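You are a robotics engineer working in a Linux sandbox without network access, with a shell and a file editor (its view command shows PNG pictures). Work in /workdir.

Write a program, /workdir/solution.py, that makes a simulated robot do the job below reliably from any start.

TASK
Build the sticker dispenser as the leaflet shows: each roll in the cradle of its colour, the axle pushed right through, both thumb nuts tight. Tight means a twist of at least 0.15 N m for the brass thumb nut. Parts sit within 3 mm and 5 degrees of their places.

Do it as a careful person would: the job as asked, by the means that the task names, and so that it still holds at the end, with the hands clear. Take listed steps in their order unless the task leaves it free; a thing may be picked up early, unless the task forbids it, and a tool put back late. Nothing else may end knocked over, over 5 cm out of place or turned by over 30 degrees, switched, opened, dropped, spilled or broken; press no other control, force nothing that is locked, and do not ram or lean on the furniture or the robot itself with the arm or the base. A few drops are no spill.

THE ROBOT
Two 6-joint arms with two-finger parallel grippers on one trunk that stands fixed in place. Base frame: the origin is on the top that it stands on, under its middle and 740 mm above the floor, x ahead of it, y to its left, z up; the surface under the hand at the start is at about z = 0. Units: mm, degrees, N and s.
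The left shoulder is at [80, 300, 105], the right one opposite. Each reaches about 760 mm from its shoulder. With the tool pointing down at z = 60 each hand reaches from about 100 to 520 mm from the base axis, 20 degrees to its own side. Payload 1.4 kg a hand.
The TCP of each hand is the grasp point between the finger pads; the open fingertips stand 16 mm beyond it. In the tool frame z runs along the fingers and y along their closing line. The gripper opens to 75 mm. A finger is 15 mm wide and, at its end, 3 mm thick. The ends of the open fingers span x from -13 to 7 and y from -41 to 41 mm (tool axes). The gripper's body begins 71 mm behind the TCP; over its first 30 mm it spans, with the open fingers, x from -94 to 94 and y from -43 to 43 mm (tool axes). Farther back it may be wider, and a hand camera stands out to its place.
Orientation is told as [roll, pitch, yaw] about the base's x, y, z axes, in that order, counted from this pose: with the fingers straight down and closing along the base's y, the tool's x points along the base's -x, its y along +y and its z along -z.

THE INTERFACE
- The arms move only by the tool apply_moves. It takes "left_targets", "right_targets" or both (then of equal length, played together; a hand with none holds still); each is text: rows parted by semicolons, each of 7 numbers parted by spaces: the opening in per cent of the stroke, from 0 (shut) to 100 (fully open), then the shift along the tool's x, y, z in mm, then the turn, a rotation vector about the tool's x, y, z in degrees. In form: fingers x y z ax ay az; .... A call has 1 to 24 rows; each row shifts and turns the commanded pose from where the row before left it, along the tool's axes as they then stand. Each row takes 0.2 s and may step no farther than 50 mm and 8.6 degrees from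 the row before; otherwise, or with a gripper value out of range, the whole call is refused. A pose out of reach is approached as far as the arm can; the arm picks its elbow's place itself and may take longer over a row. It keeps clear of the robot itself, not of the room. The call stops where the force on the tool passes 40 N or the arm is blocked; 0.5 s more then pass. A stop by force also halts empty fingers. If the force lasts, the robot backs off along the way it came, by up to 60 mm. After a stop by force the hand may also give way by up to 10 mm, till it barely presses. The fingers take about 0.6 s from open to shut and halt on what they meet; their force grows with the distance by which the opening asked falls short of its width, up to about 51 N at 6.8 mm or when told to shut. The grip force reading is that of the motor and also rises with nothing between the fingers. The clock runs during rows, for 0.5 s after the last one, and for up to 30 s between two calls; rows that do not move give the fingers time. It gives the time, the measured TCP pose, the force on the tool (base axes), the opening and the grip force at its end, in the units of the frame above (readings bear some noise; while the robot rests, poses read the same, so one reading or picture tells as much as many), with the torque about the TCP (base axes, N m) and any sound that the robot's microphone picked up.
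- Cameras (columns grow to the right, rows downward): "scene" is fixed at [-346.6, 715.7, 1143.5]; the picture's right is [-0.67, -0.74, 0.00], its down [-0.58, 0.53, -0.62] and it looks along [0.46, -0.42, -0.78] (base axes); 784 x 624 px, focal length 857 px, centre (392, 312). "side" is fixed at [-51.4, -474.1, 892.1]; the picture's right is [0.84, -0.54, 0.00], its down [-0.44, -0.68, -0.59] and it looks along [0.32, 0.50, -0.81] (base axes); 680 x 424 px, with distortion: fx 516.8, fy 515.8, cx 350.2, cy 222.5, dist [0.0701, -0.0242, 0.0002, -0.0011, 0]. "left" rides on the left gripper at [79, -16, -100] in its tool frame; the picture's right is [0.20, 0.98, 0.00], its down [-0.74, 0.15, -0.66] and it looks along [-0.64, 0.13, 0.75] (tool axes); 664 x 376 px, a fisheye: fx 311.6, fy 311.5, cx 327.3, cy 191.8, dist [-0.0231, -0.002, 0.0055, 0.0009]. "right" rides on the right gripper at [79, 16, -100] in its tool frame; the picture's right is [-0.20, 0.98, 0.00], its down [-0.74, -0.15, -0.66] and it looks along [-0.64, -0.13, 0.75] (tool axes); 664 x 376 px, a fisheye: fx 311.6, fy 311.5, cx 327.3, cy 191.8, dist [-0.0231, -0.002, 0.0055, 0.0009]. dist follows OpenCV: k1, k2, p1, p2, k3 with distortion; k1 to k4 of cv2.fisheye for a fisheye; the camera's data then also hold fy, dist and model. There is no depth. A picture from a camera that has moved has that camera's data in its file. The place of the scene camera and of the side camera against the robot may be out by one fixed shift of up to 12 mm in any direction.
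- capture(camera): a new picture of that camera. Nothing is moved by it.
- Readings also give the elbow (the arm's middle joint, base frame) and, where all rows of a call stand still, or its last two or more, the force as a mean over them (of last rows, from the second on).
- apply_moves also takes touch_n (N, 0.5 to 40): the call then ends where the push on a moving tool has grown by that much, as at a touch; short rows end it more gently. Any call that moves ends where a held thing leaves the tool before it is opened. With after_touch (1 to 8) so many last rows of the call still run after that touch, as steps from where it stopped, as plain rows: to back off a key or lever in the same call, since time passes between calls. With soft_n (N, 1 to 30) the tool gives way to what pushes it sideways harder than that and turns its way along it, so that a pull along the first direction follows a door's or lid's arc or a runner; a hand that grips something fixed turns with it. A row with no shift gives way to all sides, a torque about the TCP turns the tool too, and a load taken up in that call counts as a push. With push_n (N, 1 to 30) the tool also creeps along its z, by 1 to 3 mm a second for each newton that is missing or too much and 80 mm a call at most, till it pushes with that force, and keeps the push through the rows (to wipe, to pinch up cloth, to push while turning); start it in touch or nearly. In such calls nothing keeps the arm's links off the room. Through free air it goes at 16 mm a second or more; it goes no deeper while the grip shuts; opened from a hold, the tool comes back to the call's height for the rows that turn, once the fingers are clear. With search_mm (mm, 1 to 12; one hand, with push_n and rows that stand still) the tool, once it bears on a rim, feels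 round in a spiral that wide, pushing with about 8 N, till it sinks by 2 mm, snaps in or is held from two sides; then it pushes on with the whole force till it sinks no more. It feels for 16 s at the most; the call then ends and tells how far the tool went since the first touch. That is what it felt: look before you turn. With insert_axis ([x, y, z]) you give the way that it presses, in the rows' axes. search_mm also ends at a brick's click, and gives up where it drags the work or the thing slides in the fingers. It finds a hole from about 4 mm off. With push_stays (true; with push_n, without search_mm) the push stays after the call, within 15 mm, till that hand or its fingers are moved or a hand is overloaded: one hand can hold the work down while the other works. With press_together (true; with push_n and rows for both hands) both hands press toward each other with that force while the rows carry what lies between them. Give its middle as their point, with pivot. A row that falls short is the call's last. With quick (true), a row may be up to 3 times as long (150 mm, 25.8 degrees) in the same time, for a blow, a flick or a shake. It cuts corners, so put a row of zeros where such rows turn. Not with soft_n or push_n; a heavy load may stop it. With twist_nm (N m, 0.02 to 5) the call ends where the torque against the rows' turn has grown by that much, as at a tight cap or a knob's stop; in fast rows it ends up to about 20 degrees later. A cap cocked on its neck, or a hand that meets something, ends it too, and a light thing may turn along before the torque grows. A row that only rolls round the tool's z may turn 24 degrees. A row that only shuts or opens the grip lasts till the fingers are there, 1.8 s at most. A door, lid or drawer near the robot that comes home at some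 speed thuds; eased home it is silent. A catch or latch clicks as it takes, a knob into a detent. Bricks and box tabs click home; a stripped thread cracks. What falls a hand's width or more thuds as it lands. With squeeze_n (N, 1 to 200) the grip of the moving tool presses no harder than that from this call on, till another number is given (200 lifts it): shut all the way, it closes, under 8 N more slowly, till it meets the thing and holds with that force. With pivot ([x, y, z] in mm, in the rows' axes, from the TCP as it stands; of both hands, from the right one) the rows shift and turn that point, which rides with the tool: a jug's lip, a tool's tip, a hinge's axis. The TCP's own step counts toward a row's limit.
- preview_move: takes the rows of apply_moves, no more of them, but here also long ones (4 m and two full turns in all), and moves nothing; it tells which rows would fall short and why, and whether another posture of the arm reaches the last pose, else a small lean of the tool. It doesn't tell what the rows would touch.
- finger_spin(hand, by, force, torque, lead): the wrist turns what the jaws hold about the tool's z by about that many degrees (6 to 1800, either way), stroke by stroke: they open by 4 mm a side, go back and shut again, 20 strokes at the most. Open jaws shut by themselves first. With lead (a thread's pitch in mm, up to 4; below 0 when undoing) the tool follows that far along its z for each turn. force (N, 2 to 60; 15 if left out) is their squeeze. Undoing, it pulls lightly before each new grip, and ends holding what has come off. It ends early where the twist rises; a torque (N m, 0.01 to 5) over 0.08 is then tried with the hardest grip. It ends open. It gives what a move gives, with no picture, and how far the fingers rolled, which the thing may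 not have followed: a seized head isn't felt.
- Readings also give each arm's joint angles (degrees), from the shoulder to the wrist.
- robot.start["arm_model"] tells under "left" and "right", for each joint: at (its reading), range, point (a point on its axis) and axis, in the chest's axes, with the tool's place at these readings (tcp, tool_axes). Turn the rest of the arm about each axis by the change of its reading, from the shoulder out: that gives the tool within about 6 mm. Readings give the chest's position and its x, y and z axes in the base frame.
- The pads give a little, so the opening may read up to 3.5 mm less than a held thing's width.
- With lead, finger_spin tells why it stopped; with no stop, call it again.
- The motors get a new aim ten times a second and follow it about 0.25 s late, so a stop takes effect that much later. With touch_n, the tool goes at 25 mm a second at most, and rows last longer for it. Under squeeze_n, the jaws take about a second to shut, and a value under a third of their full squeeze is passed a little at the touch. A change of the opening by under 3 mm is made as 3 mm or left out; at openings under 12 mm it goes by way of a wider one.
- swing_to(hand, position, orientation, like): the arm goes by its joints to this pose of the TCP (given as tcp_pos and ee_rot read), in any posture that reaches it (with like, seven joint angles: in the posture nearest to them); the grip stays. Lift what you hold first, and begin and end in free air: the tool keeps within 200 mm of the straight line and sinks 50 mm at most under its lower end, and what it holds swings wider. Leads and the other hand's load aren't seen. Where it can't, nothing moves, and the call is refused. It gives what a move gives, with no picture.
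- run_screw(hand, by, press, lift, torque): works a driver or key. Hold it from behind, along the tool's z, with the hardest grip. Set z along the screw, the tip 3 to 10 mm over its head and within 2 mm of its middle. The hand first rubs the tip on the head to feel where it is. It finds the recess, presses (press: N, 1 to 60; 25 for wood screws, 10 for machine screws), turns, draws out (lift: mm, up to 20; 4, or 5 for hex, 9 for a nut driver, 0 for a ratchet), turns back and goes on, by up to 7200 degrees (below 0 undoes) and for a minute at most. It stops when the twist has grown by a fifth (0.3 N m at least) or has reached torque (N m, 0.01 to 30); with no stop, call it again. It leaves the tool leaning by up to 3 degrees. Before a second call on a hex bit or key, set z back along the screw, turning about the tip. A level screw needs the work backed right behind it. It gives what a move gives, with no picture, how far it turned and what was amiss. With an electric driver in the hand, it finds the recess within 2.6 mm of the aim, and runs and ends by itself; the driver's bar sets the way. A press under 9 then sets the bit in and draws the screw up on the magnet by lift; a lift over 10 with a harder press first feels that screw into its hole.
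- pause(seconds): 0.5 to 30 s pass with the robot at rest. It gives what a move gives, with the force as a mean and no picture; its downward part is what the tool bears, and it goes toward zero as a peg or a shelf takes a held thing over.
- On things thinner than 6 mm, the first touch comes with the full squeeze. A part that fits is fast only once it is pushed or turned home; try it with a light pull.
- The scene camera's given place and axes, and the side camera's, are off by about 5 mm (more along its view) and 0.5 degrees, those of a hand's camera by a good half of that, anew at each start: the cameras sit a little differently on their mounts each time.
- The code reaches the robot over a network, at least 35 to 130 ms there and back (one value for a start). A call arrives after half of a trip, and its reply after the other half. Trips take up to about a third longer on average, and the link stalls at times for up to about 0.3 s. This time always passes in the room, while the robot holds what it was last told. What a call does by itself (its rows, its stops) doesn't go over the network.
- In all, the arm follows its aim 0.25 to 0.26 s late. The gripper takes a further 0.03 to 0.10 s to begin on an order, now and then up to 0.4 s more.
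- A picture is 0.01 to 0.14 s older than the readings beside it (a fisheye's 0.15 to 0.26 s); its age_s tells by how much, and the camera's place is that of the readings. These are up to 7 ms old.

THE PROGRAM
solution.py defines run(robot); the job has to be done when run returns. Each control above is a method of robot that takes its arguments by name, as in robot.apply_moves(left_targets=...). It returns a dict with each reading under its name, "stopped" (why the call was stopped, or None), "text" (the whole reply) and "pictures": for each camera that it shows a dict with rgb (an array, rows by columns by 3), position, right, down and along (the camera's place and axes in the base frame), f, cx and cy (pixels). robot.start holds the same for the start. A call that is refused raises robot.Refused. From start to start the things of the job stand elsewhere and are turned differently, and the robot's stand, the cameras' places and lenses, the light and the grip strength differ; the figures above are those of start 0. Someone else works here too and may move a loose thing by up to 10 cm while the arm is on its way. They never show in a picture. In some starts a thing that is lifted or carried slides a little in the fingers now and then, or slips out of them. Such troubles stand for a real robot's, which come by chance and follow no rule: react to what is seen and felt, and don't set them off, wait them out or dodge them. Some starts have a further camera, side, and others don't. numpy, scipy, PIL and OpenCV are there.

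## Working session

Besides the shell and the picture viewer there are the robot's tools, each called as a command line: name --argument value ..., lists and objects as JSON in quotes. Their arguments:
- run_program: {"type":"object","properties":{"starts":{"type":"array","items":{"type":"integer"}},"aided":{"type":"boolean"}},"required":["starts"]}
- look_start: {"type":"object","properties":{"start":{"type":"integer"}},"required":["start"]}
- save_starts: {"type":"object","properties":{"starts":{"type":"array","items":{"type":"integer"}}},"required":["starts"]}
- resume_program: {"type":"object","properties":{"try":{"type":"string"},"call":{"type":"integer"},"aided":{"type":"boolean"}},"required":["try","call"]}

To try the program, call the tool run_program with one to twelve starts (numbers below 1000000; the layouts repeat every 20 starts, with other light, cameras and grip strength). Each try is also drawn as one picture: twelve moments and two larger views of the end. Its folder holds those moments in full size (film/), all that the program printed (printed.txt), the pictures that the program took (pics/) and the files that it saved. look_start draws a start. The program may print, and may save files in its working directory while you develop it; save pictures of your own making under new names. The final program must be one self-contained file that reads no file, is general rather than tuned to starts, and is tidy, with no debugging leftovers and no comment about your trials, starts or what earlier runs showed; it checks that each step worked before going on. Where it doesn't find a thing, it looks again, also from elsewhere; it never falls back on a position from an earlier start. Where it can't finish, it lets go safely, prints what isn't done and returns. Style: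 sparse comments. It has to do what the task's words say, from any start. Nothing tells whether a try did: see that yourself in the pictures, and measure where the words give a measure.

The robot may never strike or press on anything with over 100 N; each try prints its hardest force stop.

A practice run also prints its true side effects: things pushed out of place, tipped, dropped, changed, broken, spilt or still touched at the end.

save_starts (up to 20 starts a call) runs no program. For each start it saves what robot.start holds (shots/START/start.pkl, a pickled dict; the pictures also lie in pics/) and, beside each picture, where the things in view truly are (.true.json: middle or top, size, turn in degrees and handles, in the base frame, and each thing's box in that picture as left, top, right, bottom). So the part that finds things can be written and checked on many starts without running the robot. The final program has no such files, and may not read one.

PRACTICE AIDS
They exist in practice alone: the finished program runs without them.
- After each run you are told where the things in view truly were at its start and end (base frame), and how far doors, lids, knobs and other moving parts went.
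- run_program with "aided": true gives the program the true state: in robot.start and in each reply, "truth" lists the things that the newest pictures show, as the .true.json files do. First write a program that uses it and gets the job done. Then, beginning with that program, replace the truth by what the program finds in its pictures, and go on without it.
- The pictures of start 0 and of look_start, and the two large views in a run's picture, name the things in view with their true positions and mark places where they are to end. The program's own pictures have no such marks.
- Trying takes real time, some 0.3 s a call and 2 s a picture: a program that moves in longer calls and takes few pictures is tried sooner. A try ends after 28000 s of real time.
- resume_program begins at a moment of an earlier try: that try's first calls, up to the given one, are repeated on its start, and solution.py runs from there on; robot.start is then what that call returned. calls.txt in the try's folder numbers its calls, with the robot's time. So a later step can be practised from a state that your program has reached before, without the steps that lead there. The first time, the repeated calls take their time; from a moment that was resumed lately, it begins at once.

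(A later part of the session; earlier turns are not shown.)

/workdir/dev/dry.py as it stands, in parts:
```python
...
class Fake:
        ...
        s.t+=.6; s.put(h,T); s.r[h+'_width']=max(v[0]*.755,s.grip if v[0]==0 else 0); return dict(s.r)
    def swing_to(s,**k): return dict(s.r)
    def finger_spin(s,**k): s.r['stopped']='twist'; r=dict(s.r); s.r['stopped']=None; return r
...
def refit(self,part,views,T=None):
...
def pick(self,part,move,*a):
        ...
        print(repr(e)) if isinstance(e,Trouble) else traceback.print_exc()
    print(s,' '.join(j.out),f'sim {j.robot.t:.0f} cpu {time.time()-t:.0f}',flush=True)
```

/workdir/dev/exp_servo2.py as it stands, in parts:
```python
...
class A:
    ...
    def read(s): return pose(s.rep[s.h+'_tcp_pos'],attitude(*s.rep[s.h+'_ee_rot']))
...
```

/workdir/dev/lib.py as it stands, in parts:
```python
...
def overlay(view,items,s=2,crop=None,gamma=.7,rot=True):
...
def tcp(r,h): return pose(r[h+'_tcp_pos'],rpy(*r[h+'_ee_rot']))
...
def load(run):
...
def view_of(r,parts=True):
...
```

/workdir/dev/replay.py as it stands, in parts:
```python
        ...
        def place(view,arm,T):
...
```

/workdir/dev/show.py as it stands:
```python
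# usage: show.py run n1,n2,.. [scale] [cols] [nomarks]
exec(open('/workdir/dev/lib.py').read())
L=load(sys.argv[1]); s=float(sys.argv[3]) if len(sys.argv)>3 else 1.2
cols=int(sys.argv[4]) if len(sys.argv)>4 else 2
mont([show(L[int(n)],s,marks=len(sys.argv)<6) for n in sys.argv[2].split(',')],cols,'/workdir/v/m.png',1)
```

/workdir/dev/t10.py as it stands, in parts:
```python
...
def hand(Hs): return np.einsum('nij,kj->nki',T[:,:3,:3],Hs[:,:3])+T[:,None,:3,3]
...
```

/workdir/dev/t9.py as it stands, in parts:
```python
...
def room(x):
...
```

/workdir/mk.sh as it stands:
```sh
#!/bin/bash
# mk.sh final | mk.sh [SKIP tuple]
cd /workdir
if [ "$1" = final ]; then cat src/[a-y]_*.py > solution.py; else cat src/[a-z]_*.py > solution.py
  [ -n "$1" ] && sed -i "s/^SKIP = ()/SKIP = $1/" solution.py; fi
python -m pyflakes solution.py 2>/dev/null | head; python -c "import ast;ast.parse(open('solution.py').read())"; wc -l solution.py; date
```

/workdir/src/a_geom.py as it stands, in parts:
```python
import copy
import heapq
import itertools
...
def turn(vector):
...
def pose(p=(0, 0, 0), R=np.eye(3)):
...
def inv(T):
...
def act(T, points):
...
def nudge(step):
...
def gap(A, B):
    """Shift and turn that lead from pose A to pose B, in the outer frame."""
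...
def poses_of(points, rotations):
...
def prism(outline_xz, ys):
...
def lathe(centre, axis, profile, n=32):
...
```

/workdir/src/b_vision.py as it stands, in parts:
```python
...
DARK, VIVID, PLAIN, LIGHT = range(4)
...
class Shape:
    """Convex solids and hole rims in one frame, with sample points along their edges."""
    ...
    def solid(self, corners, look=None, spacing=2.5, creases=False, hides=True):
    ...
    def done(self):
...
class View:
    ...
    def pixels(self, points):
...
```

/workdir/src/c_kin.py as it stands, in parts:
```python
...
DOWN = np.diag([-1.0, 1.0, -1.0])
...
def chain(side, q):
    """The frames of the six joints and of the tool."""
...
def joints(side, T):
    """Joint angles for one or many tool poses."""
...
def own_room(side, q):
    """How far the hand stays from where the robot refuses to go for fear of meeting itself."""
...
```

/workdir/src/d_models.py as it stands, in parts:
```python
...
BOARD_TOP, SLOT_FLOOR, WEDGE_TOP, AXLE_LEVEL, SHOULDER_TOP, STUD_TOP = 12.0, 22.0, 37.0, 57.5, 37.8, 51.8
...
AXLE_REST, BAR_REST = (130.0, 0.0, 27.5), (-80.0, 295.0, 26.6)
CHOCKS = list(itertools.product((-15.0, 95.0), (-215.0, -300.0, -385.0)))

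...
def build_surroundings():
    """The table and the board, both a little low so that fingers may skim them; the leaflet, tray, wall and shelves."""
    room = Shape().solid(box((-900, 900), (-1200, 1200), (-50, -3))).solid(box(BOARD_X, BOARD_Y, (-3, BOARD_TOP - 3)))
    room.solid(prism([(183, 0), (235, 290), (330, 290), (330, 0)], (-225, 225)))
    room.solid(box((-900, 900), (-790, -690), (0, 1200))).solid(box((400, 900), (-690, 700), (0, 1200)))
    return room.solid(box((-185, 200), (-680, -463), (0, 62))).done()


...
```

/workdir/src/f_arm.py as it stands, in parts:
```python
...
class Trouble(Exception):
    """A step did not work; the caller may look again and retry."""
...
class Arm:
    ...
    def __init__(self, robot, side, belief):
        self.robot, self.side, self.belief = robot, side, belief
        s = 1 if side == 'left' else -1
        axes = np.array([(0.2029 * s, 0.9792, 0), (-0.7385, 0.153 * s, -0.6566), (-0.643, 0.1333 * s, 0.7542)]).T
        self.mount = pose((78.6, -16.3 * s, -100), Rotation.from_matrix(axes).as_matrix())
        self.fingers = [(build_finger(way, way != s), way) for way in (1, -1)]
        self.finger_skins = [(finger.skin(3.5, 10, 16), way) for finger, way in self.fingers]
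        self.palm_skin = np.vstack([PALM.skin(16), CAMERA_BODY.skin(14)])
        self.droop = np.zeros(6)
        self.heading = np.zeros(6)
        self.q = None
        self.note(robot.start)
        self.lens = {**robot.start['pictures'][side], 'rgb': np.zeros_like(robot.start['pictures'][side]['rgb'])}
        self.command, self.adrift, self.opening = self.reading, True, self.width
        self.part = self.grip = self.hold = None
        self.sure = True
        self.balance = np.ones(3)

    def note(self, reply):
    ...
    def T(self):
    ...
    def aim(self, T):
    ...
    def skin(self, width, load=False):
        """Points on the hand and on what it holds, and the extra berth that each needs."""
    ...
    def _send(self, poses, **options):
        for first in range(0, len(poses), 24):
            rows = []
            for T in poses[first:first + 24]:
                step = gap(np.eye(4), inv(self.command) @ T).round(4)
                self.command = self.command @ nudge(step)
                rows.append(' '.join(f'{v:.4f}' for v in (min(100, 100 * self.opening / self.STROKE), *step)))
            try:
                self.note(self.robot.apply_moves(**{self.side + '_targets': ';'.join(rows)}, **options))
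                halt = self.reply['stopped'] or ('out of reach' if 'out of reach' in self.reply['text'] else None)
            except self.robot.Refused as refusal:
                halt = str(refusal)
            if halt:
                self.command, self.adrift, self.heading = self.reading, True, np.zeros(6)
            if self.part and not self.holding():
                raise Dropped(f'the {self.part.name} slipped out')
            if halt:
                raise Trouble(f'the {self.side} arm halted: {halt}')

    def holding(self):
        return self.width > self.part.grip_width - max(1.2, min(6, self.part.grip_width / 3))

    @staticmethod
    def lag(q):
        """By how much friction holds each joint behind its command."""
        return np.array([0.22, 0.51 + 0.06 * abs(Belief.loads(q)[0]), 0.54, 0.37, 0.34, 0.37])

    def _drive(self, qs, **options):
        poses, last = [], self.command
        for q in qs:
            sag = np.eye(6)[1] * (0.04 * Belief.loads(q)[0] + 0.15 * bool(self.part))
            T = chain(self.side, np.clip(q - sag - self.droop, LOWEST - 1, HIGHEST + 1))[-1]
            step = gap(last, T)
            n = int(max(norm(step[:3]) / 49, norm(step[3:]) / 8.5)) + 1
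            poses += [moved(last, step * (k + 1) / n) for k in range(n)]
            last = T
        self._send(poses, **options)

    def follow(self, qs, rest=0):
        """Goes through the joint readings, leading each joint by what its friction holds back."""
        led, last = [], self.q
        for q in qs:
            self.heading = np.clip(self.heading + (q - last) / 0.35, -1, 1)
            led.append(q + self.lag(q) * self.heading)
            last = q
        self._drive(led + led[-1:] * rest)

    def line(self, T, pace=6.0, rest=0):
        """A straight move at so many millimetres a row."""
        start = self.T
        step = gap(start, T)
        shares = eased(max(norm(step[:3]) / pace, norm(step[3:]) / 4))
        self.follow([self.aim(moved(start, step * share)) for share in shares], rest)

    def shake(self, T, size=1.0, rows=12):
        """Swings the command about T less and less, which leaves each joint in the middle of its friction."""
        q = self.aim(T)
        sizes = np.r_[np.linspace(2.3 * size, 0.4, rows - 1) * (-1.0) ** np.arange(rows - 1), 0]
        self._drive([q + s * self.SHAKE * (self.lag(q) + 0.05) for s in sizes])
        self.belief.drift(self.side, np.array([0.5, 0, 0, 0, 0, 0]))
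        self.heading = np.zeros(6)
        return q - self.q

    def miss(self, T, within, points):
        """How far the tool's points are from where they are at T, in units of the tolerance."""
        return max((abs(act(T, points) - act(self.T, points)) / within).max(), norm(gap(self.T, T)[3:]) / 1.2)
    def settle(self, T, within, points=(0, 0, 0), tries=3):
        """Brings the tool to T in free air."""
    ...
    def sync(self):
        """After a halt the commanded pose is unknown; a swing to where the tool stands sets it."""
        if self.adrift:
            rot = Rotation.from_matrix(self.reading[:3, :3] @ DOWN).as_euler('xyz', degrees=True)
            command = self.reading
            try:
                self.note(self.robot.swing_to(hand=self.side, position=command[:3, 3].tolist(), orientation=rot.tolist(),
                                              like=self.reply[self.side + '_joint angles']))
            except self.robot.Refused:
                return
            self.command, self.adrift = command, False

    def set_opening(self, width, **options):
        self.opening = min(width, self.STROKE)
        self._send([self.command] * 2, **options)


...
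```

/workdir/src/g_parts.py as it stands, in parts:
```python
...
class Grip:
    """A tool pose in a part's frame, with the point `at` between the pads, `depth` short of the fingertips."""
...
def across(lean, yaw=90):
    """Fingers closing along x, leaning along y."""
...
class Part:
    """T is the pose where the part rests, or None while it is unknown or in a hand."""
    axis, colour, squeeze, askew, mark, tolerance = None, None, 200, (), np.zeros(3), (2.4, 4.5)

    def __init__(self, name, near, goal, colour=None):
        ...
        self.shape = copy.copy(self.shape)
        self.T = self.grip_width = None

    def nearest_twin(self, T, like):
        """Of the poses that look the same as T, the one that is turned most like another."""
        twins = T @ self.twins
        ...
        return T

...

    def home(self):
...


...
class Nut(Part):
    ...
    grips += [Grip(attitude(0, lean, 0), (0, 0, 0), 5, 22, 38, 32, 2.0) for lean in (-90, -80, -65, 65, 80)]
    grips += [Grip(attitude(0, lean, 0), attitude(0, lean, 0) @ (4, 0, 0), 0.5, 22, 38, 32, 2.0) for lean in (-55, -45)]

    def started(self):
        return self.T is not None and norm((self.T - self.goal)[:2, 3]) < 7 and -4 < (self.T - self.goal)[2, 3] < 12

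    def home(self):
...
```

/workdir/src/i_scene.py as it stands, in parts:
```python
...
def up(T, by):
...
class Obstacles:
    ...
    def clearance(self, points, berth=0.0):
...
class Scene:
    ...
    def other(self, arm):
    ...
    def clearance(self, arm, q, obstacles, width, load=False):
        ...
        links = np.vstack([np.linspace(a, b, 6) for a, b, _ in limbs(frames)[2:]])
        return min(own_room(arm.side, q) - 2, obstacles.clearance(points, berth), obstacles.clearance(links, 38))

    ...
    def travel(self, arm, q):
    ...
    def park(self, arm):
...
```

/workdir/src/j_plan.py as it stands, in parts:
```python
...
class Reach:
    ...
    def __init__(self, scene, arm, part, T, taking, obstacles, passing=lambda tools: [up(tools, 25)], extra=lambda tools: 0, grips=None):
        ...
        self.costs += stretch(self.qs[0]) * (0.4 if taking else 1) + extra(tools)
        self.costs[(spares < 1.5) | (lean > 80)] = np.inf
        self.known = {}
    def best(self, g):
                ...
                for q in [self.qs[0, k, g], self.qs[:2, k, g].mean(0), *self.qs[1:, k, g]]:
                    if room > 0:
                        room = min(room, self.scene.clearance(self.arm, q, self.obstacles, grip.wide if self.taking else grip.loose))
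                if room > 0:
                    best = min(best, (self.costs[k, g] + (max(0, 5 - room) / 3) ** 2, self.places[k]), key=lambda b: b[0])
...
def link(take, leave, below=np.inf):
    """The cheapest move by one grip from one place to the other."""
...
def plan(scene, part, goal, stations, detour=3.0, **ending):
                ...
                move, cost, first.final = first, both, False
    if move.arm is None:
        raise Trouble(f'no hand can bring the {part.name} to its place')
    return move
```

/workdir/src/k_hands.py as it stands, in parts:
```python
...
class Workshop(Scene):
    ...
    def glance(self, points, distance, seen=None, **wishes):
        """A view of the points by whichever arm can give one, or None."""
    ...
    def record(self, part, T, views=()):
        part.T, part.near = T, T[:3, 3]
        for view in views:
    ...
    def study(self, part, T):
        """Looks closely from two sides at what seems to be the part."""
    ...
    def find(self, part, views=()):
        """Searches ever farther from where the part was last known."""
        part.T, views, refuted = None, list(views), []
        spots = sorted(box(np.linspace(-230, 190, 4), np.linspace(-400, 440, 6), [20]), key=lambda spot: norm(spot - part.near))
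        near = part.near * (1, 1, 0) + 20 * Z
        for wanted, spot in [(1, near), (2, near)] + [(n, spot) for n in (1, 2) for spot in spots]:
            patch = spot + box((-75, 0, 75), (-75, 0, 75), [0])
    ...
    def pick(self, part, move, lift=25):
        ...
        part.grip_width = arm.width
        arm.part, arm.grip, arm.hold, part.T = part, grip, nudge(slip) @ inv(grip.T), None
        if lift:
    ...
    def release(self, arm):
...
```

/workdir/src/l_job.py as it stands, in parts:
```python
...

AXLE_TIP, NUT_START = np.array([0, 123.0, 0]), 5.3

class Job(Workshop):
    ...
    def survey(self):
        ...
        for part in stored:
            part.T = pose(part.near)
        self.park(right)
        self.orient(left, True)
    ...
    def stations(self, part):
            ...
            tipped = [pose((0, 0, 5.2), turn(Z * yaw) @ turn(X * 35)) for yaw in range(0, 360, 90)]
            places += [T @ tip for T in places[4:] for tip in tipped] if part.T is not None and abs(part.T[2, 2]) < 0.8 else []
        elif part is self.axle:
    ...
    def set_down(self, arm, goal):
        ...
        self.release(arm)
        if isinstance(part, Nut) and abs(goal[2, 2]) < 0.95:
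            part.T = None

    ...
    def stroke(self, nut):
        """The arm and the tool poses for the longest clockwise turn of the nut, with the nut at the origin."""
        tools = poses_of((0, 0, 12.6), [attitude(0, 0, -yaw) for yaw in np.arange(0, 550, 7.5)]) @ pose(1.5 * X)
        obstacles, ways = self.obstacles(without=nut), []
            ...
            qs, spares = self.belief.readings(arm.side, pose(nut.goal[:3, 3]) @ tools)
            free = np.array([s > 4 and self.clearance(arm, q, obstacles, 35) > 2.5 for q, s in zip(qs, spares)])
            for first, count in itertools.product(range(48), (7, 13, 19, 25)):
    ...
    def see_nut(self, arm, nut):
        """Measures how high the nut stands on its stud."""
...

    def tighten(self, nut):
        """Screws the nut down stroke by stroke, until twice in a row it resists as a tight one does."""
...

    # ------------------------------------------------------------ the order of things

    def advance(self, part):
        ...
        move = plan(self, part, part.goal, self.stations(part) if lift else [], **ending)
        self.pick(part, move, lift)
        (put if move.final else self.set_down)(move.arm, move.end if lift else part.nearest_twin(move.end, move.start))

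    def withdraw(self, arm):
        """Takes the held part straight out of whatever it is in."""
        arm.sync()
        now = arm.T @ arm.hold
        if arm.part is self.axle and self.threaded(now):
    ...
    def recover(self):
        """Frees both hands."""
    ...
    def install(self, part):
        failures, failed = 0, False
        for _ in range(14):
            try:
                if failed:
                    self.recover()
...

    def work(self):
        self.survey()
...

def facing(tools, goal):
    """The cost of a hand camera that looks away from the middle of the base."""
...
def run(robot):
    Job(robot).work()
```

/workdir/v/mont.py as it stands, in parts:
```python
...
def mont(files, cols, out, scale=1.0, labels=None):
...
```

```bash
cd /workdir && python dev/show.py 015_start15 19,20,21 1.0 2 && sed -n 66,76p runs/015_start15/printed.txt | cut -c1-200
```

```text
    line err [-0.9 -1.8  5.3  0.1  0.3 -0. ] F [1.6, -6.6, 10.3]
    opening 0 -> 19.8 20.6
    line err [-0.1  1.  -0.2 -0.1 -0.4 -0.1] F [-0.8, 0.9, -2.7]
  [115] travel right [  61.   38.   63.   75.   11. -111.] err [-1.4 -1.6 -2.  -0.3  0.1 -0. ]
[115] pic 21 right kit 0.90/615 [ 1.61 -0.94 -1.02 -0.26 -0.21 -0.19] 
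  held thumb nut 1 0.67/34 v1 at [ 1.1 -3.8 19.3 -0.6  0.  -0. ] hold [-1.6 -0.1 18.5]
    line err [-0.5 -1.  -0.4 -0.3 -0.1 -0. ] F [1.1, 0.8, 1.5]
    shake [-0.5 -1.  -0.4 -0.3 -0.1 -0. ] -> [-0.5 -1.7 -0.5 -0.2 -0.1  0. ]
    shake [-0.5 -1.7 -0.5 -0.2 -0.1  0. ] -> [ 0.1  0.5  0.4 -0.1 -0.1  0. ]
[122] pic 22 right kit 0.90/586 [-0.58 -0.05 -0.09  0.   -0.02  0.  ] 
  held thumb nut 1 0.71/35 v1 at [-0.6  0.5 13.   0.   0.1  0. ] hold [-1.4 -0.2 18.2]
```

View /workdir/v/m.png

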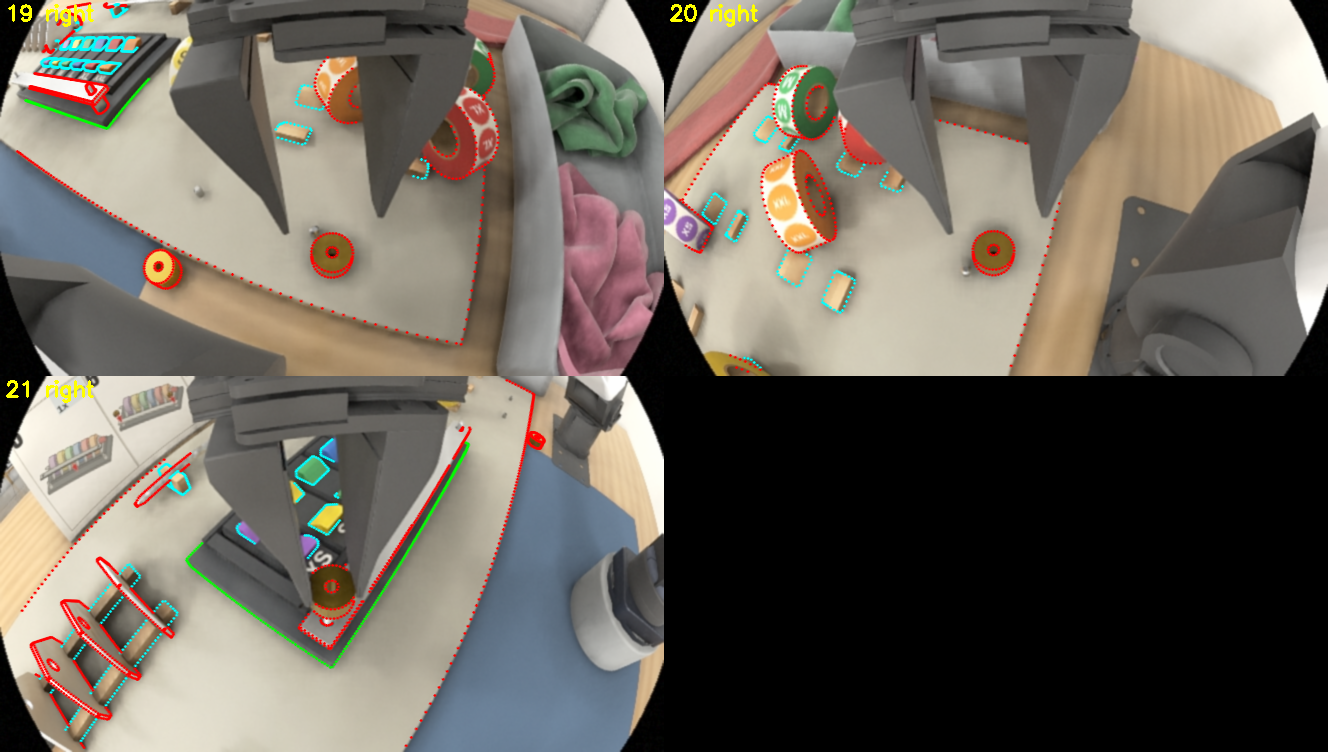

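```bash
cd /workdir && cat src/h_find.py; cat dev/lib.py | head -60
```

```text
# ---------------------------------------------------------------- finding a part in pictures

AREA_X, AREA_Y, SURE, LIKELY = (-330, 290), (-475, 520), 0.48, 0.33


def floors(place, within):
    """The levels that a thing near this place may rest on."""
    inside = min(place[0] - BOARD_X[0], BOARD_X[1] - place[0], BOARD_Y[1] - abs(place[1]))
    return [BOARD_TOP] * int(inside > -within) + [0.0] * int(inside < within)


def colour_leads(part, views, level, count):
    """Places at this level where the views agree on the part's colour, the best first."""
    xs, ys = np.arange(*AREA_X, 3.0), np.arange(*AREA_Y, 3.0)
    grid = np.stack(np.meshgrid(xs, ys, [level], indexing='ij'), -1)[:, :, 0]
    total, seen = 0, 0
    for view in views:
        if level not in view.open:
            coarse = view.shows(grid[::3, ::3].reshape(-1, 3)).reshape(grid[::3, ::3].shape[:2])
            pixels = view.pixels(grid)
            view.open[level] = pixels, np.kron(coarse, np.ones((3, 3)))[:len(xs), :len(ys)] * view.inside(pixels)
        pixels, shown = view.open[level]
        total += np.sqrt(cv2.GaussianBlur(view.colours(pixels, view.tint(part.colour)) * shown, (0, 0), part.size / 6))
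        seen += np.sqrt(cv2.GaussianBlur(shown, (0, 0), part.size / 6))
    glow, leads = total / (seen + 0.5), []
    while len(leads) < count and glow.max() > 0.25:
        leads.append(grid[np.unravel_index(glow.argmax(), glow.shape)])
        glow[norm(grid - leads[-1]) < 1.6 * part.size + 10] = 0
    return leads


def rating(part, views, fit):
    """How well a fit bears out that the part is there, from 0 to 1."""
    edges = fit.share * fit.count / (fit.count + 8)
    if part.colour is None:
        return edges
    return edges * min(1, coloured(views, part.shape, fit.T[None], part.colour)[0] / 0.55)


def match(part, views, place, span, rests, heights=(0,)):
    """The best rated pose of the part near a place, and its rating."""
    step = 3.0 if span < 20 else 4.0
    offsets = np.arange(-span, span + 1, step)
    shifts = np.vstack([(0, 0, 0), box(offsets, offsets, heights)])
    views = [view for view in views if view.inside(view.pixels(place), -20)]
    guesses = []
    for level, (R, height) in itertools.product(floors(place, span + 10), rests):
        poses = poses_of((*(place - R @ part.mark)[:2], level + height) + shifts, R)
        merit = search(views, part.shape, poses, 2, 70)
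        if part.colour:
            merit *= 0.2 + coloured(views, part.shape, poses, part.colour)
        guesses.append((merit.max(), poses[merit.argmax()]))
    best = (0.0, None)
    for _, T in sorted(guesses, key=lambda guess: -guess[0])[:4] if views else ():
        fit = align(views, part.shape, T, (4, 4, 2, 5, 5, 8), pose(T[:3, 3]), (5, 4, 3, 2, 2))
        best = max(best, (rating(part, views, fit), fit.T), key=lambda found: found[0])
    return best


def detect(part, views, obstacles, about):
    """Looks for the part by its colour, or tile by tile about a place; gives the rating and the pose."""
    if part.colour:
        leads = [(lead, part.size / 2 + 6) for lead in colour_leads(part, views, 6 + 1.2 * part.size, 7)]
    else:
        leads = [(about + shift, 28) for shift in sorted(box((-60, 0, 60), (-60, 0, 60), [0]), key=norm)]
    best = (0.0, None)
    for askew in (False, True):
        for place, span in leads:
            if best[0] < 1.3 * SURE and (part.askew or not askew):
                rests, heights = (part.askew, (0, 6, 12)) if askew else (part.rests, (0,))
                merit, T = match(part, views, place, span, rests, heights)
                if T is not None and merit > best[0] + 0.05 * askew and obstacles.clearance(act(T, part.skin)) > -2.5:
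                    best = merit, T
    return best
import sys,os,glob,pickle,json,time
sys.path.insert(0,'/workdir/v')
from mont import mont
for f in sorted(glob.glob('/workdir/src/[a-y]_*.py')):
    exec(compile(open(f).read(),f,'exec'))
np.set_printoptions(precision=2,suppress=True,linewidth=170)
def rpy(r,p,y): return Rotation.from_euler('xyz',[r,p,y],degrees=True).as_matrix()@np.diag([-1.,1,-1])
def overlay(view,items,s=2,crop=None,gamma=.7,rot=True):
    im=(255*(np.clip(view.rgb,0,255)/255)**gamma).astype('u1')[...,::-1]
    x0,y0,x1,y1=crop or (0,0,im.shape[1],im.shape[0])
    x0=max(0,int(x0));y0=max(0,int(y0));x1=int(x1);y1=int(y1)
    im=cv2.resize(np.ascontiguousarray(im[y0:y1,x0:x1]),None,fx=s,fy=s,interpolation=cv2.INTER_CUBIC)
    cols=[(0,255,0),(255,255,0),(0,0,255),(255,0,255)]
    for shape,T in items:
        idx,look=view.outline(shape,T)
        for (u,v),l in zip(view.pixels(act(T,shape.points[idx])),look):
            cv2.circle(im,(int(((u-x0+.5)*s-.5)*16),int(((v-y0+.5)*s-.5)*16)),12 if s<3 else 20,cols[l],-1,cv2.LINE_AA,4)
    return cv2.rotate(im,cv2.ROTATE_180) if rot and view.fisheye else im
def planeview(view,O,U,V,ur,vr,s,gamma=.6,step=10):
    us=np.arange(ur[0],ur[1],np.sign(ur[1]-ur[0])/s);vs=np.arange(vr[0],vr[1],np.sign(vr[1]-vr[0])/s)
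    Pp=np.array(O,float)+us[None,:,None]*U+vs[:,None,None]*V
    uv=view.pixels(Pp).astype('f4')
    im=cv2.remap(view.rgb,uv,None,cv2.INTER_CUBIC)
    im=np.ascontiguousarray((255*(np.clip(im,0,255)/255)**gamma).astype('u1')[...,::-1])
    for u in range(-1000,1000,step):
        if min(ur)<u<max(ur):
            c=int(abs(u-ur[0])*s); cv2.putText(im,str(u),(c-10,12),0,.35,(0,255,255))
            for v in range(-1000,1000,step):
                if min(vr)<v<max(vr): cv2.circle(im,(c,int(abs(v-vr[0])*s)),1,(0,255,255),-1)
    for v in range(-1000,1000,step):
        if min(vr)<v<max(vr): cv2.putText(im,str(v),(0,int(abs(v-vr[0])*s)+4),0,.35,(0,255,255))
    return im
def tcp(r,h): return pose(r[h+'_tcp_pos'],rpy(*r[h+'_ee_rot']))
def start(s): return pickle.load(open(f'/workdir/shots/{s}/start.pkl','rb'))
SHAPES=dict(Plate=PLATE,Roll=ROLL,Axle=AXLE,Bar=BAR,Nut=NUT)
def load(run):
    f=f'/workdir/runs/{run}/log.pkl'
    return {r['n']:r for r in pickle.load(open(f,'rb'))}
class _R: pass
def fakejob(s=1):
    r=_R(); r.start=start(s); r.Refused=RuntimeError
    return Job(r)
_J={}
def view_of(r,parts=True):
    if not _J: _J['j']=fakejob()
    j=_J['j']; arm=j.arms[r['side']=='right']
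    v=View({**r['lens'],'rgb':cv2.imdecode(r['rgb'],1)})
    v.T=r['T']; v.tool=r['tool']; v.balance=r['balance']; v.located=True; v.n=r['n']
    v.blockers=[(KIT,np.eye(4),-0.3),(ROOM,np.eye(4),0.)]+[(s,T,1.2) for s,T in arm.solids(v.tool,r['width'])]
    v.blockers+=[(s,T,3.) for s,T in j.other(arm).solids(*r['partner'])]
    v.items={n:(copy.copy(SHAPES[k]),T) for n,k,T in r['items']}
    if parts: v.blockers+=[(s,T,0.7) for s,T in v.items.values()]
    return v
def show(r,s=2,crop=None,kit=True,marks=True):
    v=view_of(r)
    items=[(KIT,np.eye(4))] if kit else []
    fits={n:(v.items[n][0] if n in v.items else SHAPES[k],T) for n,k,T in r['fits']}
    items+=list({**v.items,**fits}.values())
    im=overlay(v,items if marks else [],s,crop)
    cv2.putText(im,f"{r['n']} {r['side']}",(5,20),0,.7,(0,255,255),2)
```

```bash
cd /workdir && cat > dev/t12.py <<'E'
exec(open('/workdir/dev/lib.py').read())
L=load('015_start15')
PEG=Shape()
for y in (-260,-335): PEG.solid(lathe((-100,y,0),Z,[(12,2.5),(22,2.5)],12),PLAIN,1.5)
PEG=PEG.done()
ims=[]
for n in (5,6,19,20):
    v=view_of(L[n])
    for y in (-260,-335):
        u=v.pixels(np.array([-100,y,17.]))
        if 25<u[0]<640 and 25<u[1]<350: ims.append(overlay(v,[(PEG,np.eye(4))],6,(u[0]-22,u[1]-22,u[0]+22,u[1]+22))[:260,:260])
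mont(ims,4,'/workdir/v/m.png',1)
E
python dev/t12.py
```

```text
(no output)
```

View /workdir/v/m.png

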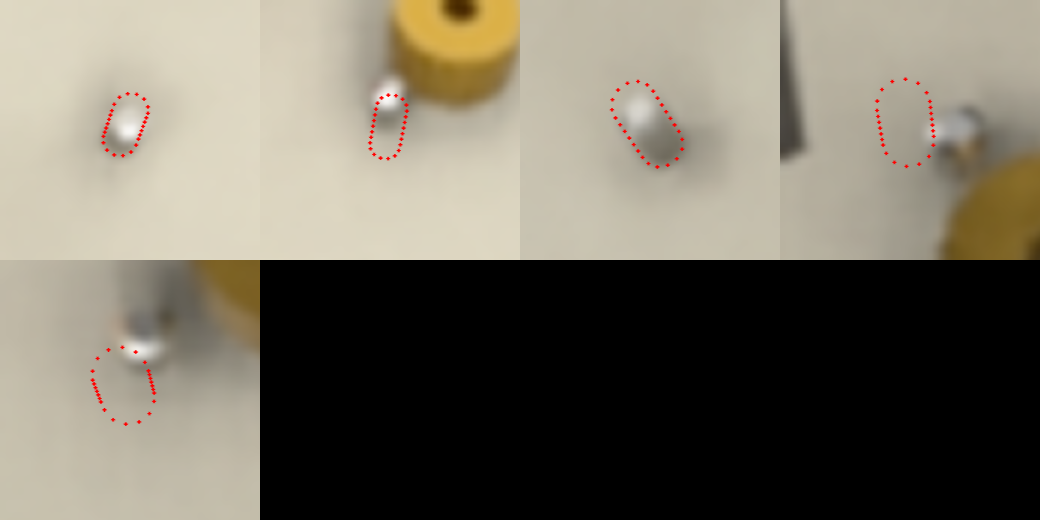

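```bash
cd /workdir && python - <<'E'
def sub(f,a,b,n=1):
    s=open(f).read(); assert s.count(a)>=1,(f,a); open(f,'w').write(s.replace(a,b))
sub('src/d_models.py',"CHOCKS = list(","PEGS = [(-100.0, -260.0), (-100.0, -340.0)]\nCHOCKS = list(")
sub('src/d_models.py','''so that fingers may skim them; the leaflet, tray, wall and shelves."""''','''so that fingers may skim them; pegs, leaflet, tray, wall and shelves."""''')
sub('src/d_models.py',"    room.solid(prism([(183, 0)","    for x, y in PEGS:\n        room.solid(lathe((x, y, 0), Z, [(BOARD_TOP - 3, 2.3), (20, 2.3)], 8))\n    room.solid(prism([(183, 0)")
sub('src/f_arm.py','''        """After a halt the commanded pose is unknown; a swing to where the tool stands sets it."""
        if self.adrift:
            rot = Rotation.from_matrix(self.reading[:3, :3] @ DOWN).as_euler('xyz', degrees=True)
            command = self.reading
            try:
                self.note(self.robot.swing_to(hand=self.side, position=command[:3, 3].tolist(), orientation=rot.tolist(),
                                              like=self.reply[self.side + '_joint angles']))
            except self.robot.Refused:
                return
            self.command, self.adrift = command, False
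''','''        """Relative moves let the robot's commanded pose stray from the one kept here; a swing on the spot sets it anew."""
        rot = Rotation.from_matrix(self.command[:3, :3] @ DOWN).as_euler('xyz', degrees=True)
        with contextlib.suppress(self.robot.Refused):
            self.note(self.robot.swing_to(hand=self.side, position=self.command[:3, 3].tolist(), orientation=rot.tolist(),
                                          like=self.reply[self.side + '_joint angles']))
''')
sub('src/f_arm.py',"self.command, self.adrift, self.opening = self.reading, True, self.width","self.command, self.opening = self.reading, self.width")
sub('src/f_arm.py',"self.command, self.adrift, self.heading = self.reading, True, np.zeros(6)","self.command, self.heading = self.reading, np.zeros(6)")
sub('src/f_arm.py',"        self.sure = True\n","        self.sure, self.shunned = True, []\n")
sub('src/a_geom.py',"import copy\n","import contextlib\nimport copy\n")
sub('src/j_plan.py',"        self.costs[(spares < 1.5)","        self.costs += sum(1.5 * np.exp(-(abs(self.qs[0] - q).max(-1) / 14) ** 2) for q in arm.shunned)\n        self.costs[(spares < 1.5)")
s=open('src/l_job.py').read()
a=s.index("    def tighten(self, nut):"); b=s.index("    # ------------------------------------------------------------ the order of things")
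s=s[:a]+'''    @staticmethod
    def twist(arm, poses, stride):
        """Turns the gripped nut through the poses, feeling the torque after each stride; gives the poses passed and the torque."""
        arm.set_opening(0, squeeze_n=200)
        for end in range(stride, len(poses), stride):
            arm.follow([arm.aim(T) for T in poses[end - stride + 1:end + 1]], rest=2)
            torque = arm.reply[arm.side + '_wrist_torque'][2]
            if torque > WRIST_FRICTION + FIRM or arm.miss(poses[end], (4, 4, 6), (0, 0, 0)) > 2:
                break
        arm.set_opening(NUT_OPENING)
        return poses[:end + 1], torque

    def tighten(self, nut):
        """Screws the nut down stroke by stroke, until it has twice resisted as a tight one does."""
        arm, tools = self.stroke(nut)
        self.park(self.other(arm))
        arm.opening, torques = NUT_OPENING, []
        self.travel(arm, arm.aim(up(pose(nut.T[:3, 3]) @ tools[0], 35)))
        for _ in range(12 + 400 // len(tools)):
            self.see_nut(arm, nut)
            down = nut.T[2, 3] - nut.goal[2, 3] < 1.2
            poses = pose((*nut.goal[:2, 3], nut.T[2, 3])) @ tools
            arm.sync()
            arm.settle(poses[0], (1.3, 1.3, 1.2), tries=1)
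            passed, torque = self.twist(arm, poses, 6 if down else len(poses) - 1)
            torques += [torque - WRIST_FRICTION] * int(down)
            nut.tight = sum(t > FIRM for t in torques) > 1 or sum(t > TIGHT for t in torques) > 3
            if nut.tight or len(torques) > 4 + 100 // len(tools):
                break
            arm.follow([arm.aim(T) for T in passed[-2::-1]], rest=1)
        arm.line(up(arm.T, 40))
        self.see_nut(arm, nut)
        if not nut.tight:
            raise Trouble(f'the {nut.name} is not tight yet')

'''+s[b:]
s=s.replace("AXLE_TIP, NUT_START = np.array([0, 123.0, 0]), 5.3","AXLE_TIP, NUT_START, NUT_OPENING = np.array([0, 123.0, 0]), 5.3, 37\nWRIST_FRICTION, TIGHT, FIRM = 0.1, 0.16, 0.22  # N m")
s=s.replace("poses_of((0, 0, 12.6), [attitude","poses_of((0, 0, 14), [attitude").replace("obstacles, 35) > 2.5","obstacles, NUT_OPENING) > 2.5")
s=s.replace('''        self.pick(part, move, lift)
        (put if move.final else self.set_down)(move.arm, move.end if lift else part.nearest_twin(move.end, move.start))
''','''        try:
            self.pick(part, move, lift)
            (put if move.final else self.set_down)(move.arm, move.end if lift else part.nearest_twin(move.end, move.start))
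        except Trouble:
            move.arm.shunned += [move.arm.aim(T @ move.grip.T) for T in (move.start, move.end)]
            raise
''')
s=s.replace('''        failures, failed = 0, False
''','''        failures, failed = 0, False
        for arm in self.arms:
            arm.shunned = []
''')
a=s.index("    def work(self):"); b=s.index("def facing(")
s=s[:a]+'''    def review(self, parts):
        """Looks the placed parts over from two sides; True if all of them are still in their places."""
        seen, points = [], np.vstack([act(part.T, part.skin[::9]) for part in parts])
        views = [view for view in (self.glance(points[points[:, 2] > AXLE_LEVEL], 230, seen) for _ in range(2)) if view]
        for part in parts:
            if views and not self.refit(part, views):
                part.T = None
        return all(part.home() for part in parts)

    def work(self):
        self.survey()
        for stage, checked in ((self.plates, self.plates), (self.rolls, self.rolls), ([self.axle, self.bar, *self.nuts], [self.axle])):
            for _ in range(3):
                for part in stage:
                    self.install(part)
                if self.review(checked):
                    break
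            else:
                raise Trouble('some parts do not stay in their places')

    def let_go(self, arm):
        """Lowers a part that cannot be put aside until it nearly touches something, and opens the hand."""
        obstacles, drop = self.obstacles(arm), 0
        while drop < 300 and self.clearance(arm, arm.aim(up(arm.T, -drop - 2)), obstacles, arm.grip.loose, True) > 1:
            drop += 2
        arm.line(up(arm.T, -drop), rest=1)
        self.release(arm)

    def leave(self):
        """Ends with both hands empty and clear of the work."""
        with contextlib.suppress(Trouble):
            self.recover()
        for arm in self.arms:
            with contextlib.suppress(Trouble):
                if arm.part:
                    self.let_go(arm)
                self.park(arm)


'''+s[b:]
s=s.replace('''    Job(robot).work()
''','''    job = Job(robot)
    try:
        job.work()
    except Trouble as trouble:
        print(f'Stopped: {trouble}. Not done: ' + ', '.join(part.name for part in job.parts if not part.home()) + '.')
    else:
        print('The dispenser is built.')
    job.leave()
''')
open('src/l_job.py','w').write(s)
E
tail -5 src/l_job.py; grep -n "adrift" src/*.py
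```

```text
    except Trouble as trouble:
        print(f'Stopped: {trouble}. Not done: ' + ', '.join(part.name for part in job.parts if not part.home()) + '.')
    else:
        print('The dispenser is built.')
    job.leave()
```

```bash
cd /workdir && python - <<'E'
def sub(f,a,b,n=1):
    s=open(f).read(); assert s.count(a)>=1,(f,a); open(f,'w').write(s.replace(a,b))
sub('src/h_find.py',"    return [BOARD_TOP] * int(inside > -within) + [0.0] * int(inside < within)",
"    on_base = -76 - within < place[0] < 50 + within and abs(place[1]) < 130 + within\n    return [BOARD_TOP] * int(inside > -within) + [0.0] * int(inside < within) + [SLOT_FLOOR, 30.0] * int(on_base)")
sub('src/g_parts.py',"self.T = self.grip_width = None","self.T = self.last = self.grip_width = None")
sub('src/g_parts.py','"""T is the pose where the part rests, or None while it is unknown or in a hand."""','"""T is the pose where the part rests, or None while it is unknown or in a hand; last is where it was last known to rest."""')
sub('src/k_hands.py',"part.T, part.near = T, T[:3, 3]","part.T, part.last, part.near = T, T, T[:3, 3]")
sub('src/k_hands.py',"        part.T, views, refuted = None, list(views), []\n","        part.T, views, refuted = None, list(views), []\n        if part.last is not None and self.study(part, part.last):\n            return True\n")
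sub('src/k_hands.py',"arm.part, arm.grip, arm.hold, part.T = part, grip, nudge(slip) @ inv(grip.T), None","arm.part, arm.grip, arm.hold = part, grip, nudge(slip) @ inv(grip.T)\n        part.T = part.last = None")
sub('src/l_job.py',"            part.T = pose(part.near)\n","            self.record(part, pose(part.near))\n")
sub('src/l_job.py',"        if isinstance(part, Nut) and abs(goal[2, 2]) < 0.95:\n            part.T = None","        if isinstance(part, Nut) and 0.2 < abs(goal[2, 2]) < 0.95:\n            part.T = None")
E
./mk.sh; export OMP_NUM_THREADS=1; (python dev/dry.py 1 3 5 8 12 13 & python dev/dry.py 0 15 16 18 4 6; wait) 2>&1 | cut -c1-260
```

```text
1934 solution.py
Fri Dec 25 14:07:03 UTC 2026
1 pur:r4.1 yel:l2.1 gre:r2.2 blu:l1.9 red:r1.4 ora:r1.7 axl:r5.1w19.6 W pee:l1.1 W thu:l1.2 Tl25 thu:r0.1 Tl25 sim 314 cpu 6
Trying again: no hand can bring the thumb nut 2 to its place.
Trying again: no hand can bring the thumb nut 2 to its place.
Trying again: no hand can bring the thumb nut 2 to its place.
Trying again: no hand can bring the thumb nut 2 to its place.
Trying again: no hand can bring the thumb nut 2 to its place.
Trying again: no hand can bring the thumb nut 2 to its place.
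Trying again: no hand can bring the thumb nut 2 to its place.
Trouble('the thumb nut 2 could not be put in its place')
0 pur:r3.7 yel:l1.9 gre:r2.3 blu:r1.4 red:r1.4 ora:r1.7 axl:r5.0w19.6 W pee:l1.1 W thu:l0.9 Tl25 sim 277 cpu 7
Trying again: no hand can bring the thumb nut 1 to its place.
Trying again: no hand can bring the thumb nut 1 to its place.
Trying again: no hand can bring the thumb nut 1 to its place.
Trying again: no hand can bring the thumb nut 1 to its place.
Trying again: no hand can bring the thumb nut 1 to its place.
Trying again: no hand can bring the thumb nut 1 to its place.
Trying again: no hand can bring the thumb nut 1 to its place.
Trouble('the thumb nut 1 could not be put in its place')
15 pur:r2.3 yel:r1.4 gre:r1.3 blu:r1.3 red:r1.7 ora:r1.3 axl:r3.6w19.6 W pee:l1.1 W sim 241 cpu 5
3 pur:r3.7 yel:l1.4 gre:r2.2 blu:r2.4 red:r1.3 ora:r1.3 axl:r5.0w19.6 W pee:l1.1 W thu:r0.1>[-112. -160.] thu:l0.1 Tl25 thu:r4.2 Tl25 sim 321 cpu 7
16 pur:r1.3 yel:r1.4 gre:r1.7 blu:r1.4 red:r2.3 ora:r1.3 axl:r0.3w19.6 W pee:l1.3 W thu:r1.2 Tl25 thu:r0.1 Tr25 sim 308 cpu 5
5 pur:r0.1>[ -15. -300.] pur:l2.5 yel:l1.3 gre:r3.7 blu:l2.5 red:r2.7 ora:r1.6 axl:l3.9w19.6 W pee:l1.1 W thu:l0.3 Tl25 thu:r1.0>[ -55. -345.] thu:r0.3 Tl25 sim 376 cpu 8
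18 pur:r2.2 yel:r1.3 gre:r1.7 blu:r1.8 red:r1.4 ora:r1.3 axl:r1.1w19.6 W pee:l1.1 W thu:r2.0 Tl25 thu:r0.1 Tr25 sim 309 cpu 5
8 pur:l3.3 yel:l1.4 gre:l3.3 blu:l3.5 red:r3.7 ora:l1.9 axl:l1.8w19.6 W pee:l1.1 W thu:l0.3 Tl25 thu:r0.8 Tl25 sim 323 cpu 7
4 pur:r1.3>[  0. -82.] pur:l1.4 yel:l1.3 gre:r3.7 blu:l2.1 red:r2.2 ora:r1.6 axl:l3.9w19.6 W pee:l1.1 W thu:r0.1>[-112. -160.] thu:l0.1 Tl25 thu:r0.7 Tl25 sim 373 cpu 8
6 pur:r2.2 yel:r1.3 gre:r1.7 blu:r3.6 red:r1.7 ora:r1.4 axl:r1.1w19.6 W pee:l1.1 W thu:r2.0 Tl25 thu:r0.1 Tr25 sim 308 cpu 5
12 pur:l3.0 yel:l1.3 gre:r0.1>[ -15. -215.] gre:l1.3 blu:l1.6 red:r3.9 ora:l1.6 axl:l1.8w19.6 W pee:l1.1 W thu:l0.2 Tl25 thu:r0.8 Tl25 sim 343 cpu 7
13 pur:r5.0 yel:l1.3 gre:r4.7 blu:l1.4 red:r4.5 ora:r1.3 axl:l3.1w19.6 W pee:l1.1 W thu:l1.4 Tl25 thu:r0.1 Tl25 sim 334 cpu 7
```

```bash
cd /workdir && python - <<'E'
def sub(f,a,b,n=1):
    s=open(f).read(); assert s.count(a)>=1,(f,a); open(f,'w').write(s.replace(a,b))
sub('src/i_scene.py',"min(own_room(arm.side, q) - 2, obstacles","min(0.65 * (own_room(arm.side, q) + 14), obstacles")
sub('src/f_arm.py',"    def set_opening(",'''    def allowed(self, q):
        """Close to its own body, only the robot can tell whether it would go there."""
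        if own_room(self.side, q) > 8:
            return True
        step = gap(np.eye(4), inv(self.command) @ chain(self.side, q)[-1])
        try:
            text = self.robot.preview_move(**{self.side + '_targets': ' '.join(f'{v:.3f}' for v in (50, *step))})['text']
        except self.robot.Refused:
            return False
        return 'fall short' not in text or 'another posture' in text

    def set_opening(''')
sub('src/j_plan.py','''                if room > 0:
                    best = min(best, (self.costs[k, g] + (max(0, 5 - room) / 3) ** 2, self.places[k]), key=lambda b: b[0])
''','''                cost = self.costs[k, g] + (max(0, 5 - room) / 3) ** 2 + max(0, 8 - own_room(self.arm.side, self.qs[0, k, g])) / 6
                if room > 0 and cost < best[0] and self.arm.allowed(self.qs[0, k, g]):
                    best = cost, self.places[k]
''')
sub('src/j_plan.py','''    if move.arm is None:
        raise''','''    if move.arm is None and relays:
        move = min((link(take, leave) for _, take, leave, _, _ in relays[::2]), key=lambda m: m.cost)
        move.final = False
    if move.arm is None:
        raise''')
sub('src/g_parts.py',"    def started(self):","    grips += [Grip(across(-90, 0) @ turn(Y * 90), (0, 0, 0), 3, 12, 28, 24, 3.0)]\n\n    def started(self):")
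sub('src/g_parts.py',"for lean in (-55, -45)]\n\n","for lean in (-55, -45)]\n")
sub('dev/dry.py',"    def swing_to(s","    def preview_move(s,left_targets=None,right_targets=None):\n        h='left' if left_targets else 'right'; s.np=getattr(s,'np',0)+1\n        q=joints(h,tcp(s.r,h)@nudge(np.array((left_targets or right_targets).split(),float)[1:])); return dict(text='ok' if own_room(h,q)>-9 else 'fall short')\n    def swing_to(s")
sub('dev/dry.py',"f'sim {j.robot.t:.0f}","f'previews {getattr(j.robot,\"np\",0)} sim {j.robot.t:.0f}")
E
cat > dev/t11.py <<'E'
exec(open('/workdir/dev/lib.py').read())
P=pickle.load(open('runs/015_start0/probe.pkl','rb'))
print(np.round([own_room('right',p[1]) for p in P if 'another' in p[3]]))
print(across(-90,0)@turn(Y*90)); print(turn(X*90)@DOWN)
E
python dev/t11.py
```

```text
[ 17.  -1.  -2.   3. -12.   3. -19.  13.   4.   4. -16.   1.  10.   1.  -2.   1.   7. -18.   4.   1.   1.  16.  -6.]
[[-0.  0. -1.]
 [ 1.  0. -0.]
 [ 0. -1. -0.]]
[[-1.  0.  0.]
 [ 0.  0.  1.]
 [ 0.  1. -0.]]
```

```bash
cd /workdir && python - <<'E'
def sub(f,a,b,n=1):
    s=open(f).read(); assert s.count(a)>=1,(f,a); open(f,'w').write(s.replace(a,b))
sub('src/g_parts.py',"[Grip(across(-90, 0) @ turn(Y * 90), (0, 0, 0), 3, 12, 28, 24, 3.0)]","[Grip(turn(X * 90) @ DOWN, (0, 0, 0), depth, 12, 30, 24, 3 - depth / 5) for depth in (3, -1)]")
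sub('src/l_job.py',"            places += [T @ tip","            tipped += [pose((0, 0, 5), turn(Z * yaw) @ turn(X * 90)) for yaw in (0, 90)]\n            places += [T @ tip")
E
./mk.sh; export OMP_NUM_THREADS=1; (python dev/dry.py 0 3 & python dev/dry.py 15 5; wait) 2>&1 | cut -c1-260; cat dev/t5.py | head -30
```

```text
1951 solution.py
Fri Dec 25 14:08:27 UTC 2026
Trying again: no hand can bring the thumb nut 1 to its place.
Trying again: no hand can bring the thumb nut 1 to its place.
Trying again: no hand can bring the thumb nut 1 to its place.
Trying again: no hand can bring the thumb nut 1 to its place.
Trying again: no hand can bring the thumb nut 1 to its place.
Trying again: no hand can bring the thumb nut 1 to its place.
Trying again: no hand can bring the thumb nut 1 to its place.
Trouble('the thumb nut 1 could not be put in its place')
15 pur:r2.3 yel:r1.4 gre:r1.3 blu:r1.3 red:r1.7 ora:r1.3 axl:r3.6w19.6 W pee:l1.1 W previews 14 sim 241 cpu 6
Trying again: no hand can bring the thumb nut 2 to its place.
Trying again: no hand can bring the thumb nut 2 to its place.
Trying again: no hand can bring the thumb nut 2 to its place.
Trying again: no hand can bring the thumb nut 2 to its place.
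Trying again: no hand can bring the thumb nut 2 to its place.
Trying again: no hand can bring the thumb nut 2 to its place.
Trying again: no hand can bring the thumb nut 2 to its place.
Trouble('the thumb nut 2 could not be put in its place')
0 pur:r3.7 yel:l1.9 gre:r2.3 blu:r1.4 red:r1.4 ora:r1.7 axl:r5.0w19.6 W pee:l1.1 W thu:l0.9 Tl25 previews 8 sim 277 cpu 8
5 pur:r0.1>[ -15. -300.] pur:l2.5 yel:l1.3 gre:r3.7 blu:l2.5 red:r2.7 ora:r1.6 axl:l3.9w19.6 W pee:l1.1 W thu:l0.3 Tl25 thu:r1.0>[ -55. -345.] thu:r0.3 Tl25 previews 9 sim 376 cpu 9
3 pur:r3.7 yel:l1.4 gre:r2.2 blu:r2.4 red:r1.3 ora:r1.3 axl:r5.0w19.6 W pee:l1.1 W thu:r0.1>[-112. -160.] thu:l0.1 Tl25 thu:r4.2 Tl25 previews 4 sim 321 cpu 8
exec(open('/workdir/dev/dry.py').read().split("if __name__")[0])
rng=np.random.default_rng(int(sys.argv[2])); kind=sys.argv[1]
def fnd(self,p,views=()):
    p.T=pose((*self.move.end[:2,3],BOARD_TOP+6)); return True
Job.find=fnd
ok=0;N=int(sys.argv[3])
for i in range(N):
    s=rng.choice([0,1,2,4,6,8,15,16]); j=setup(s)
    for a in j.arms: j.park(a)
    for p in j.plates: p.T=p.goal
    for p in j.rolls: p.T=p.goal
    if kind=='nut':
        j.axle.T=j.axle.goal; j.bar.T=j.bar.goal; k=rng.integers(2); p=j.nuts[k]; j.nuts[1-k].T=j.nuts[1-k].goal if k else None
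    else: p=j.rolls[rng.integers(6)]
    while 1:
        xy=np.array([rng.uniform(-250,0 if kind=='nut' else 170),rng.uniform(-430,-100 if kind=='nut' else 150),0]); R,h=p.rests[-1 if kind=='roll' else rng.integers(1,len(p.rests))]
        T=pose(xy+Z*(floors(xy,.01)[0]+h),R)
        if j.obstacles(without=p).clearance(act(T,p.skin))>0 and min(norm((act(j.belief.base(),f)-xy)[:2]) for f in FOOT.values())>70: break
    p.T=T
    try:
        for _ in range(4):
            if p.T is None: j.find(p)
            if not p.home(): j.advance(p)
    except Trouble as t: j.out.append(str(t))
    ok+=p.home()
    if not p.home() or i<3: print(s,xy[:2].round(0),(xy+j.belief.kit[:3,3])[:2].round(0),R[:,2],' '.join(j.out),flush=True)
print(kind,ok,N)
```

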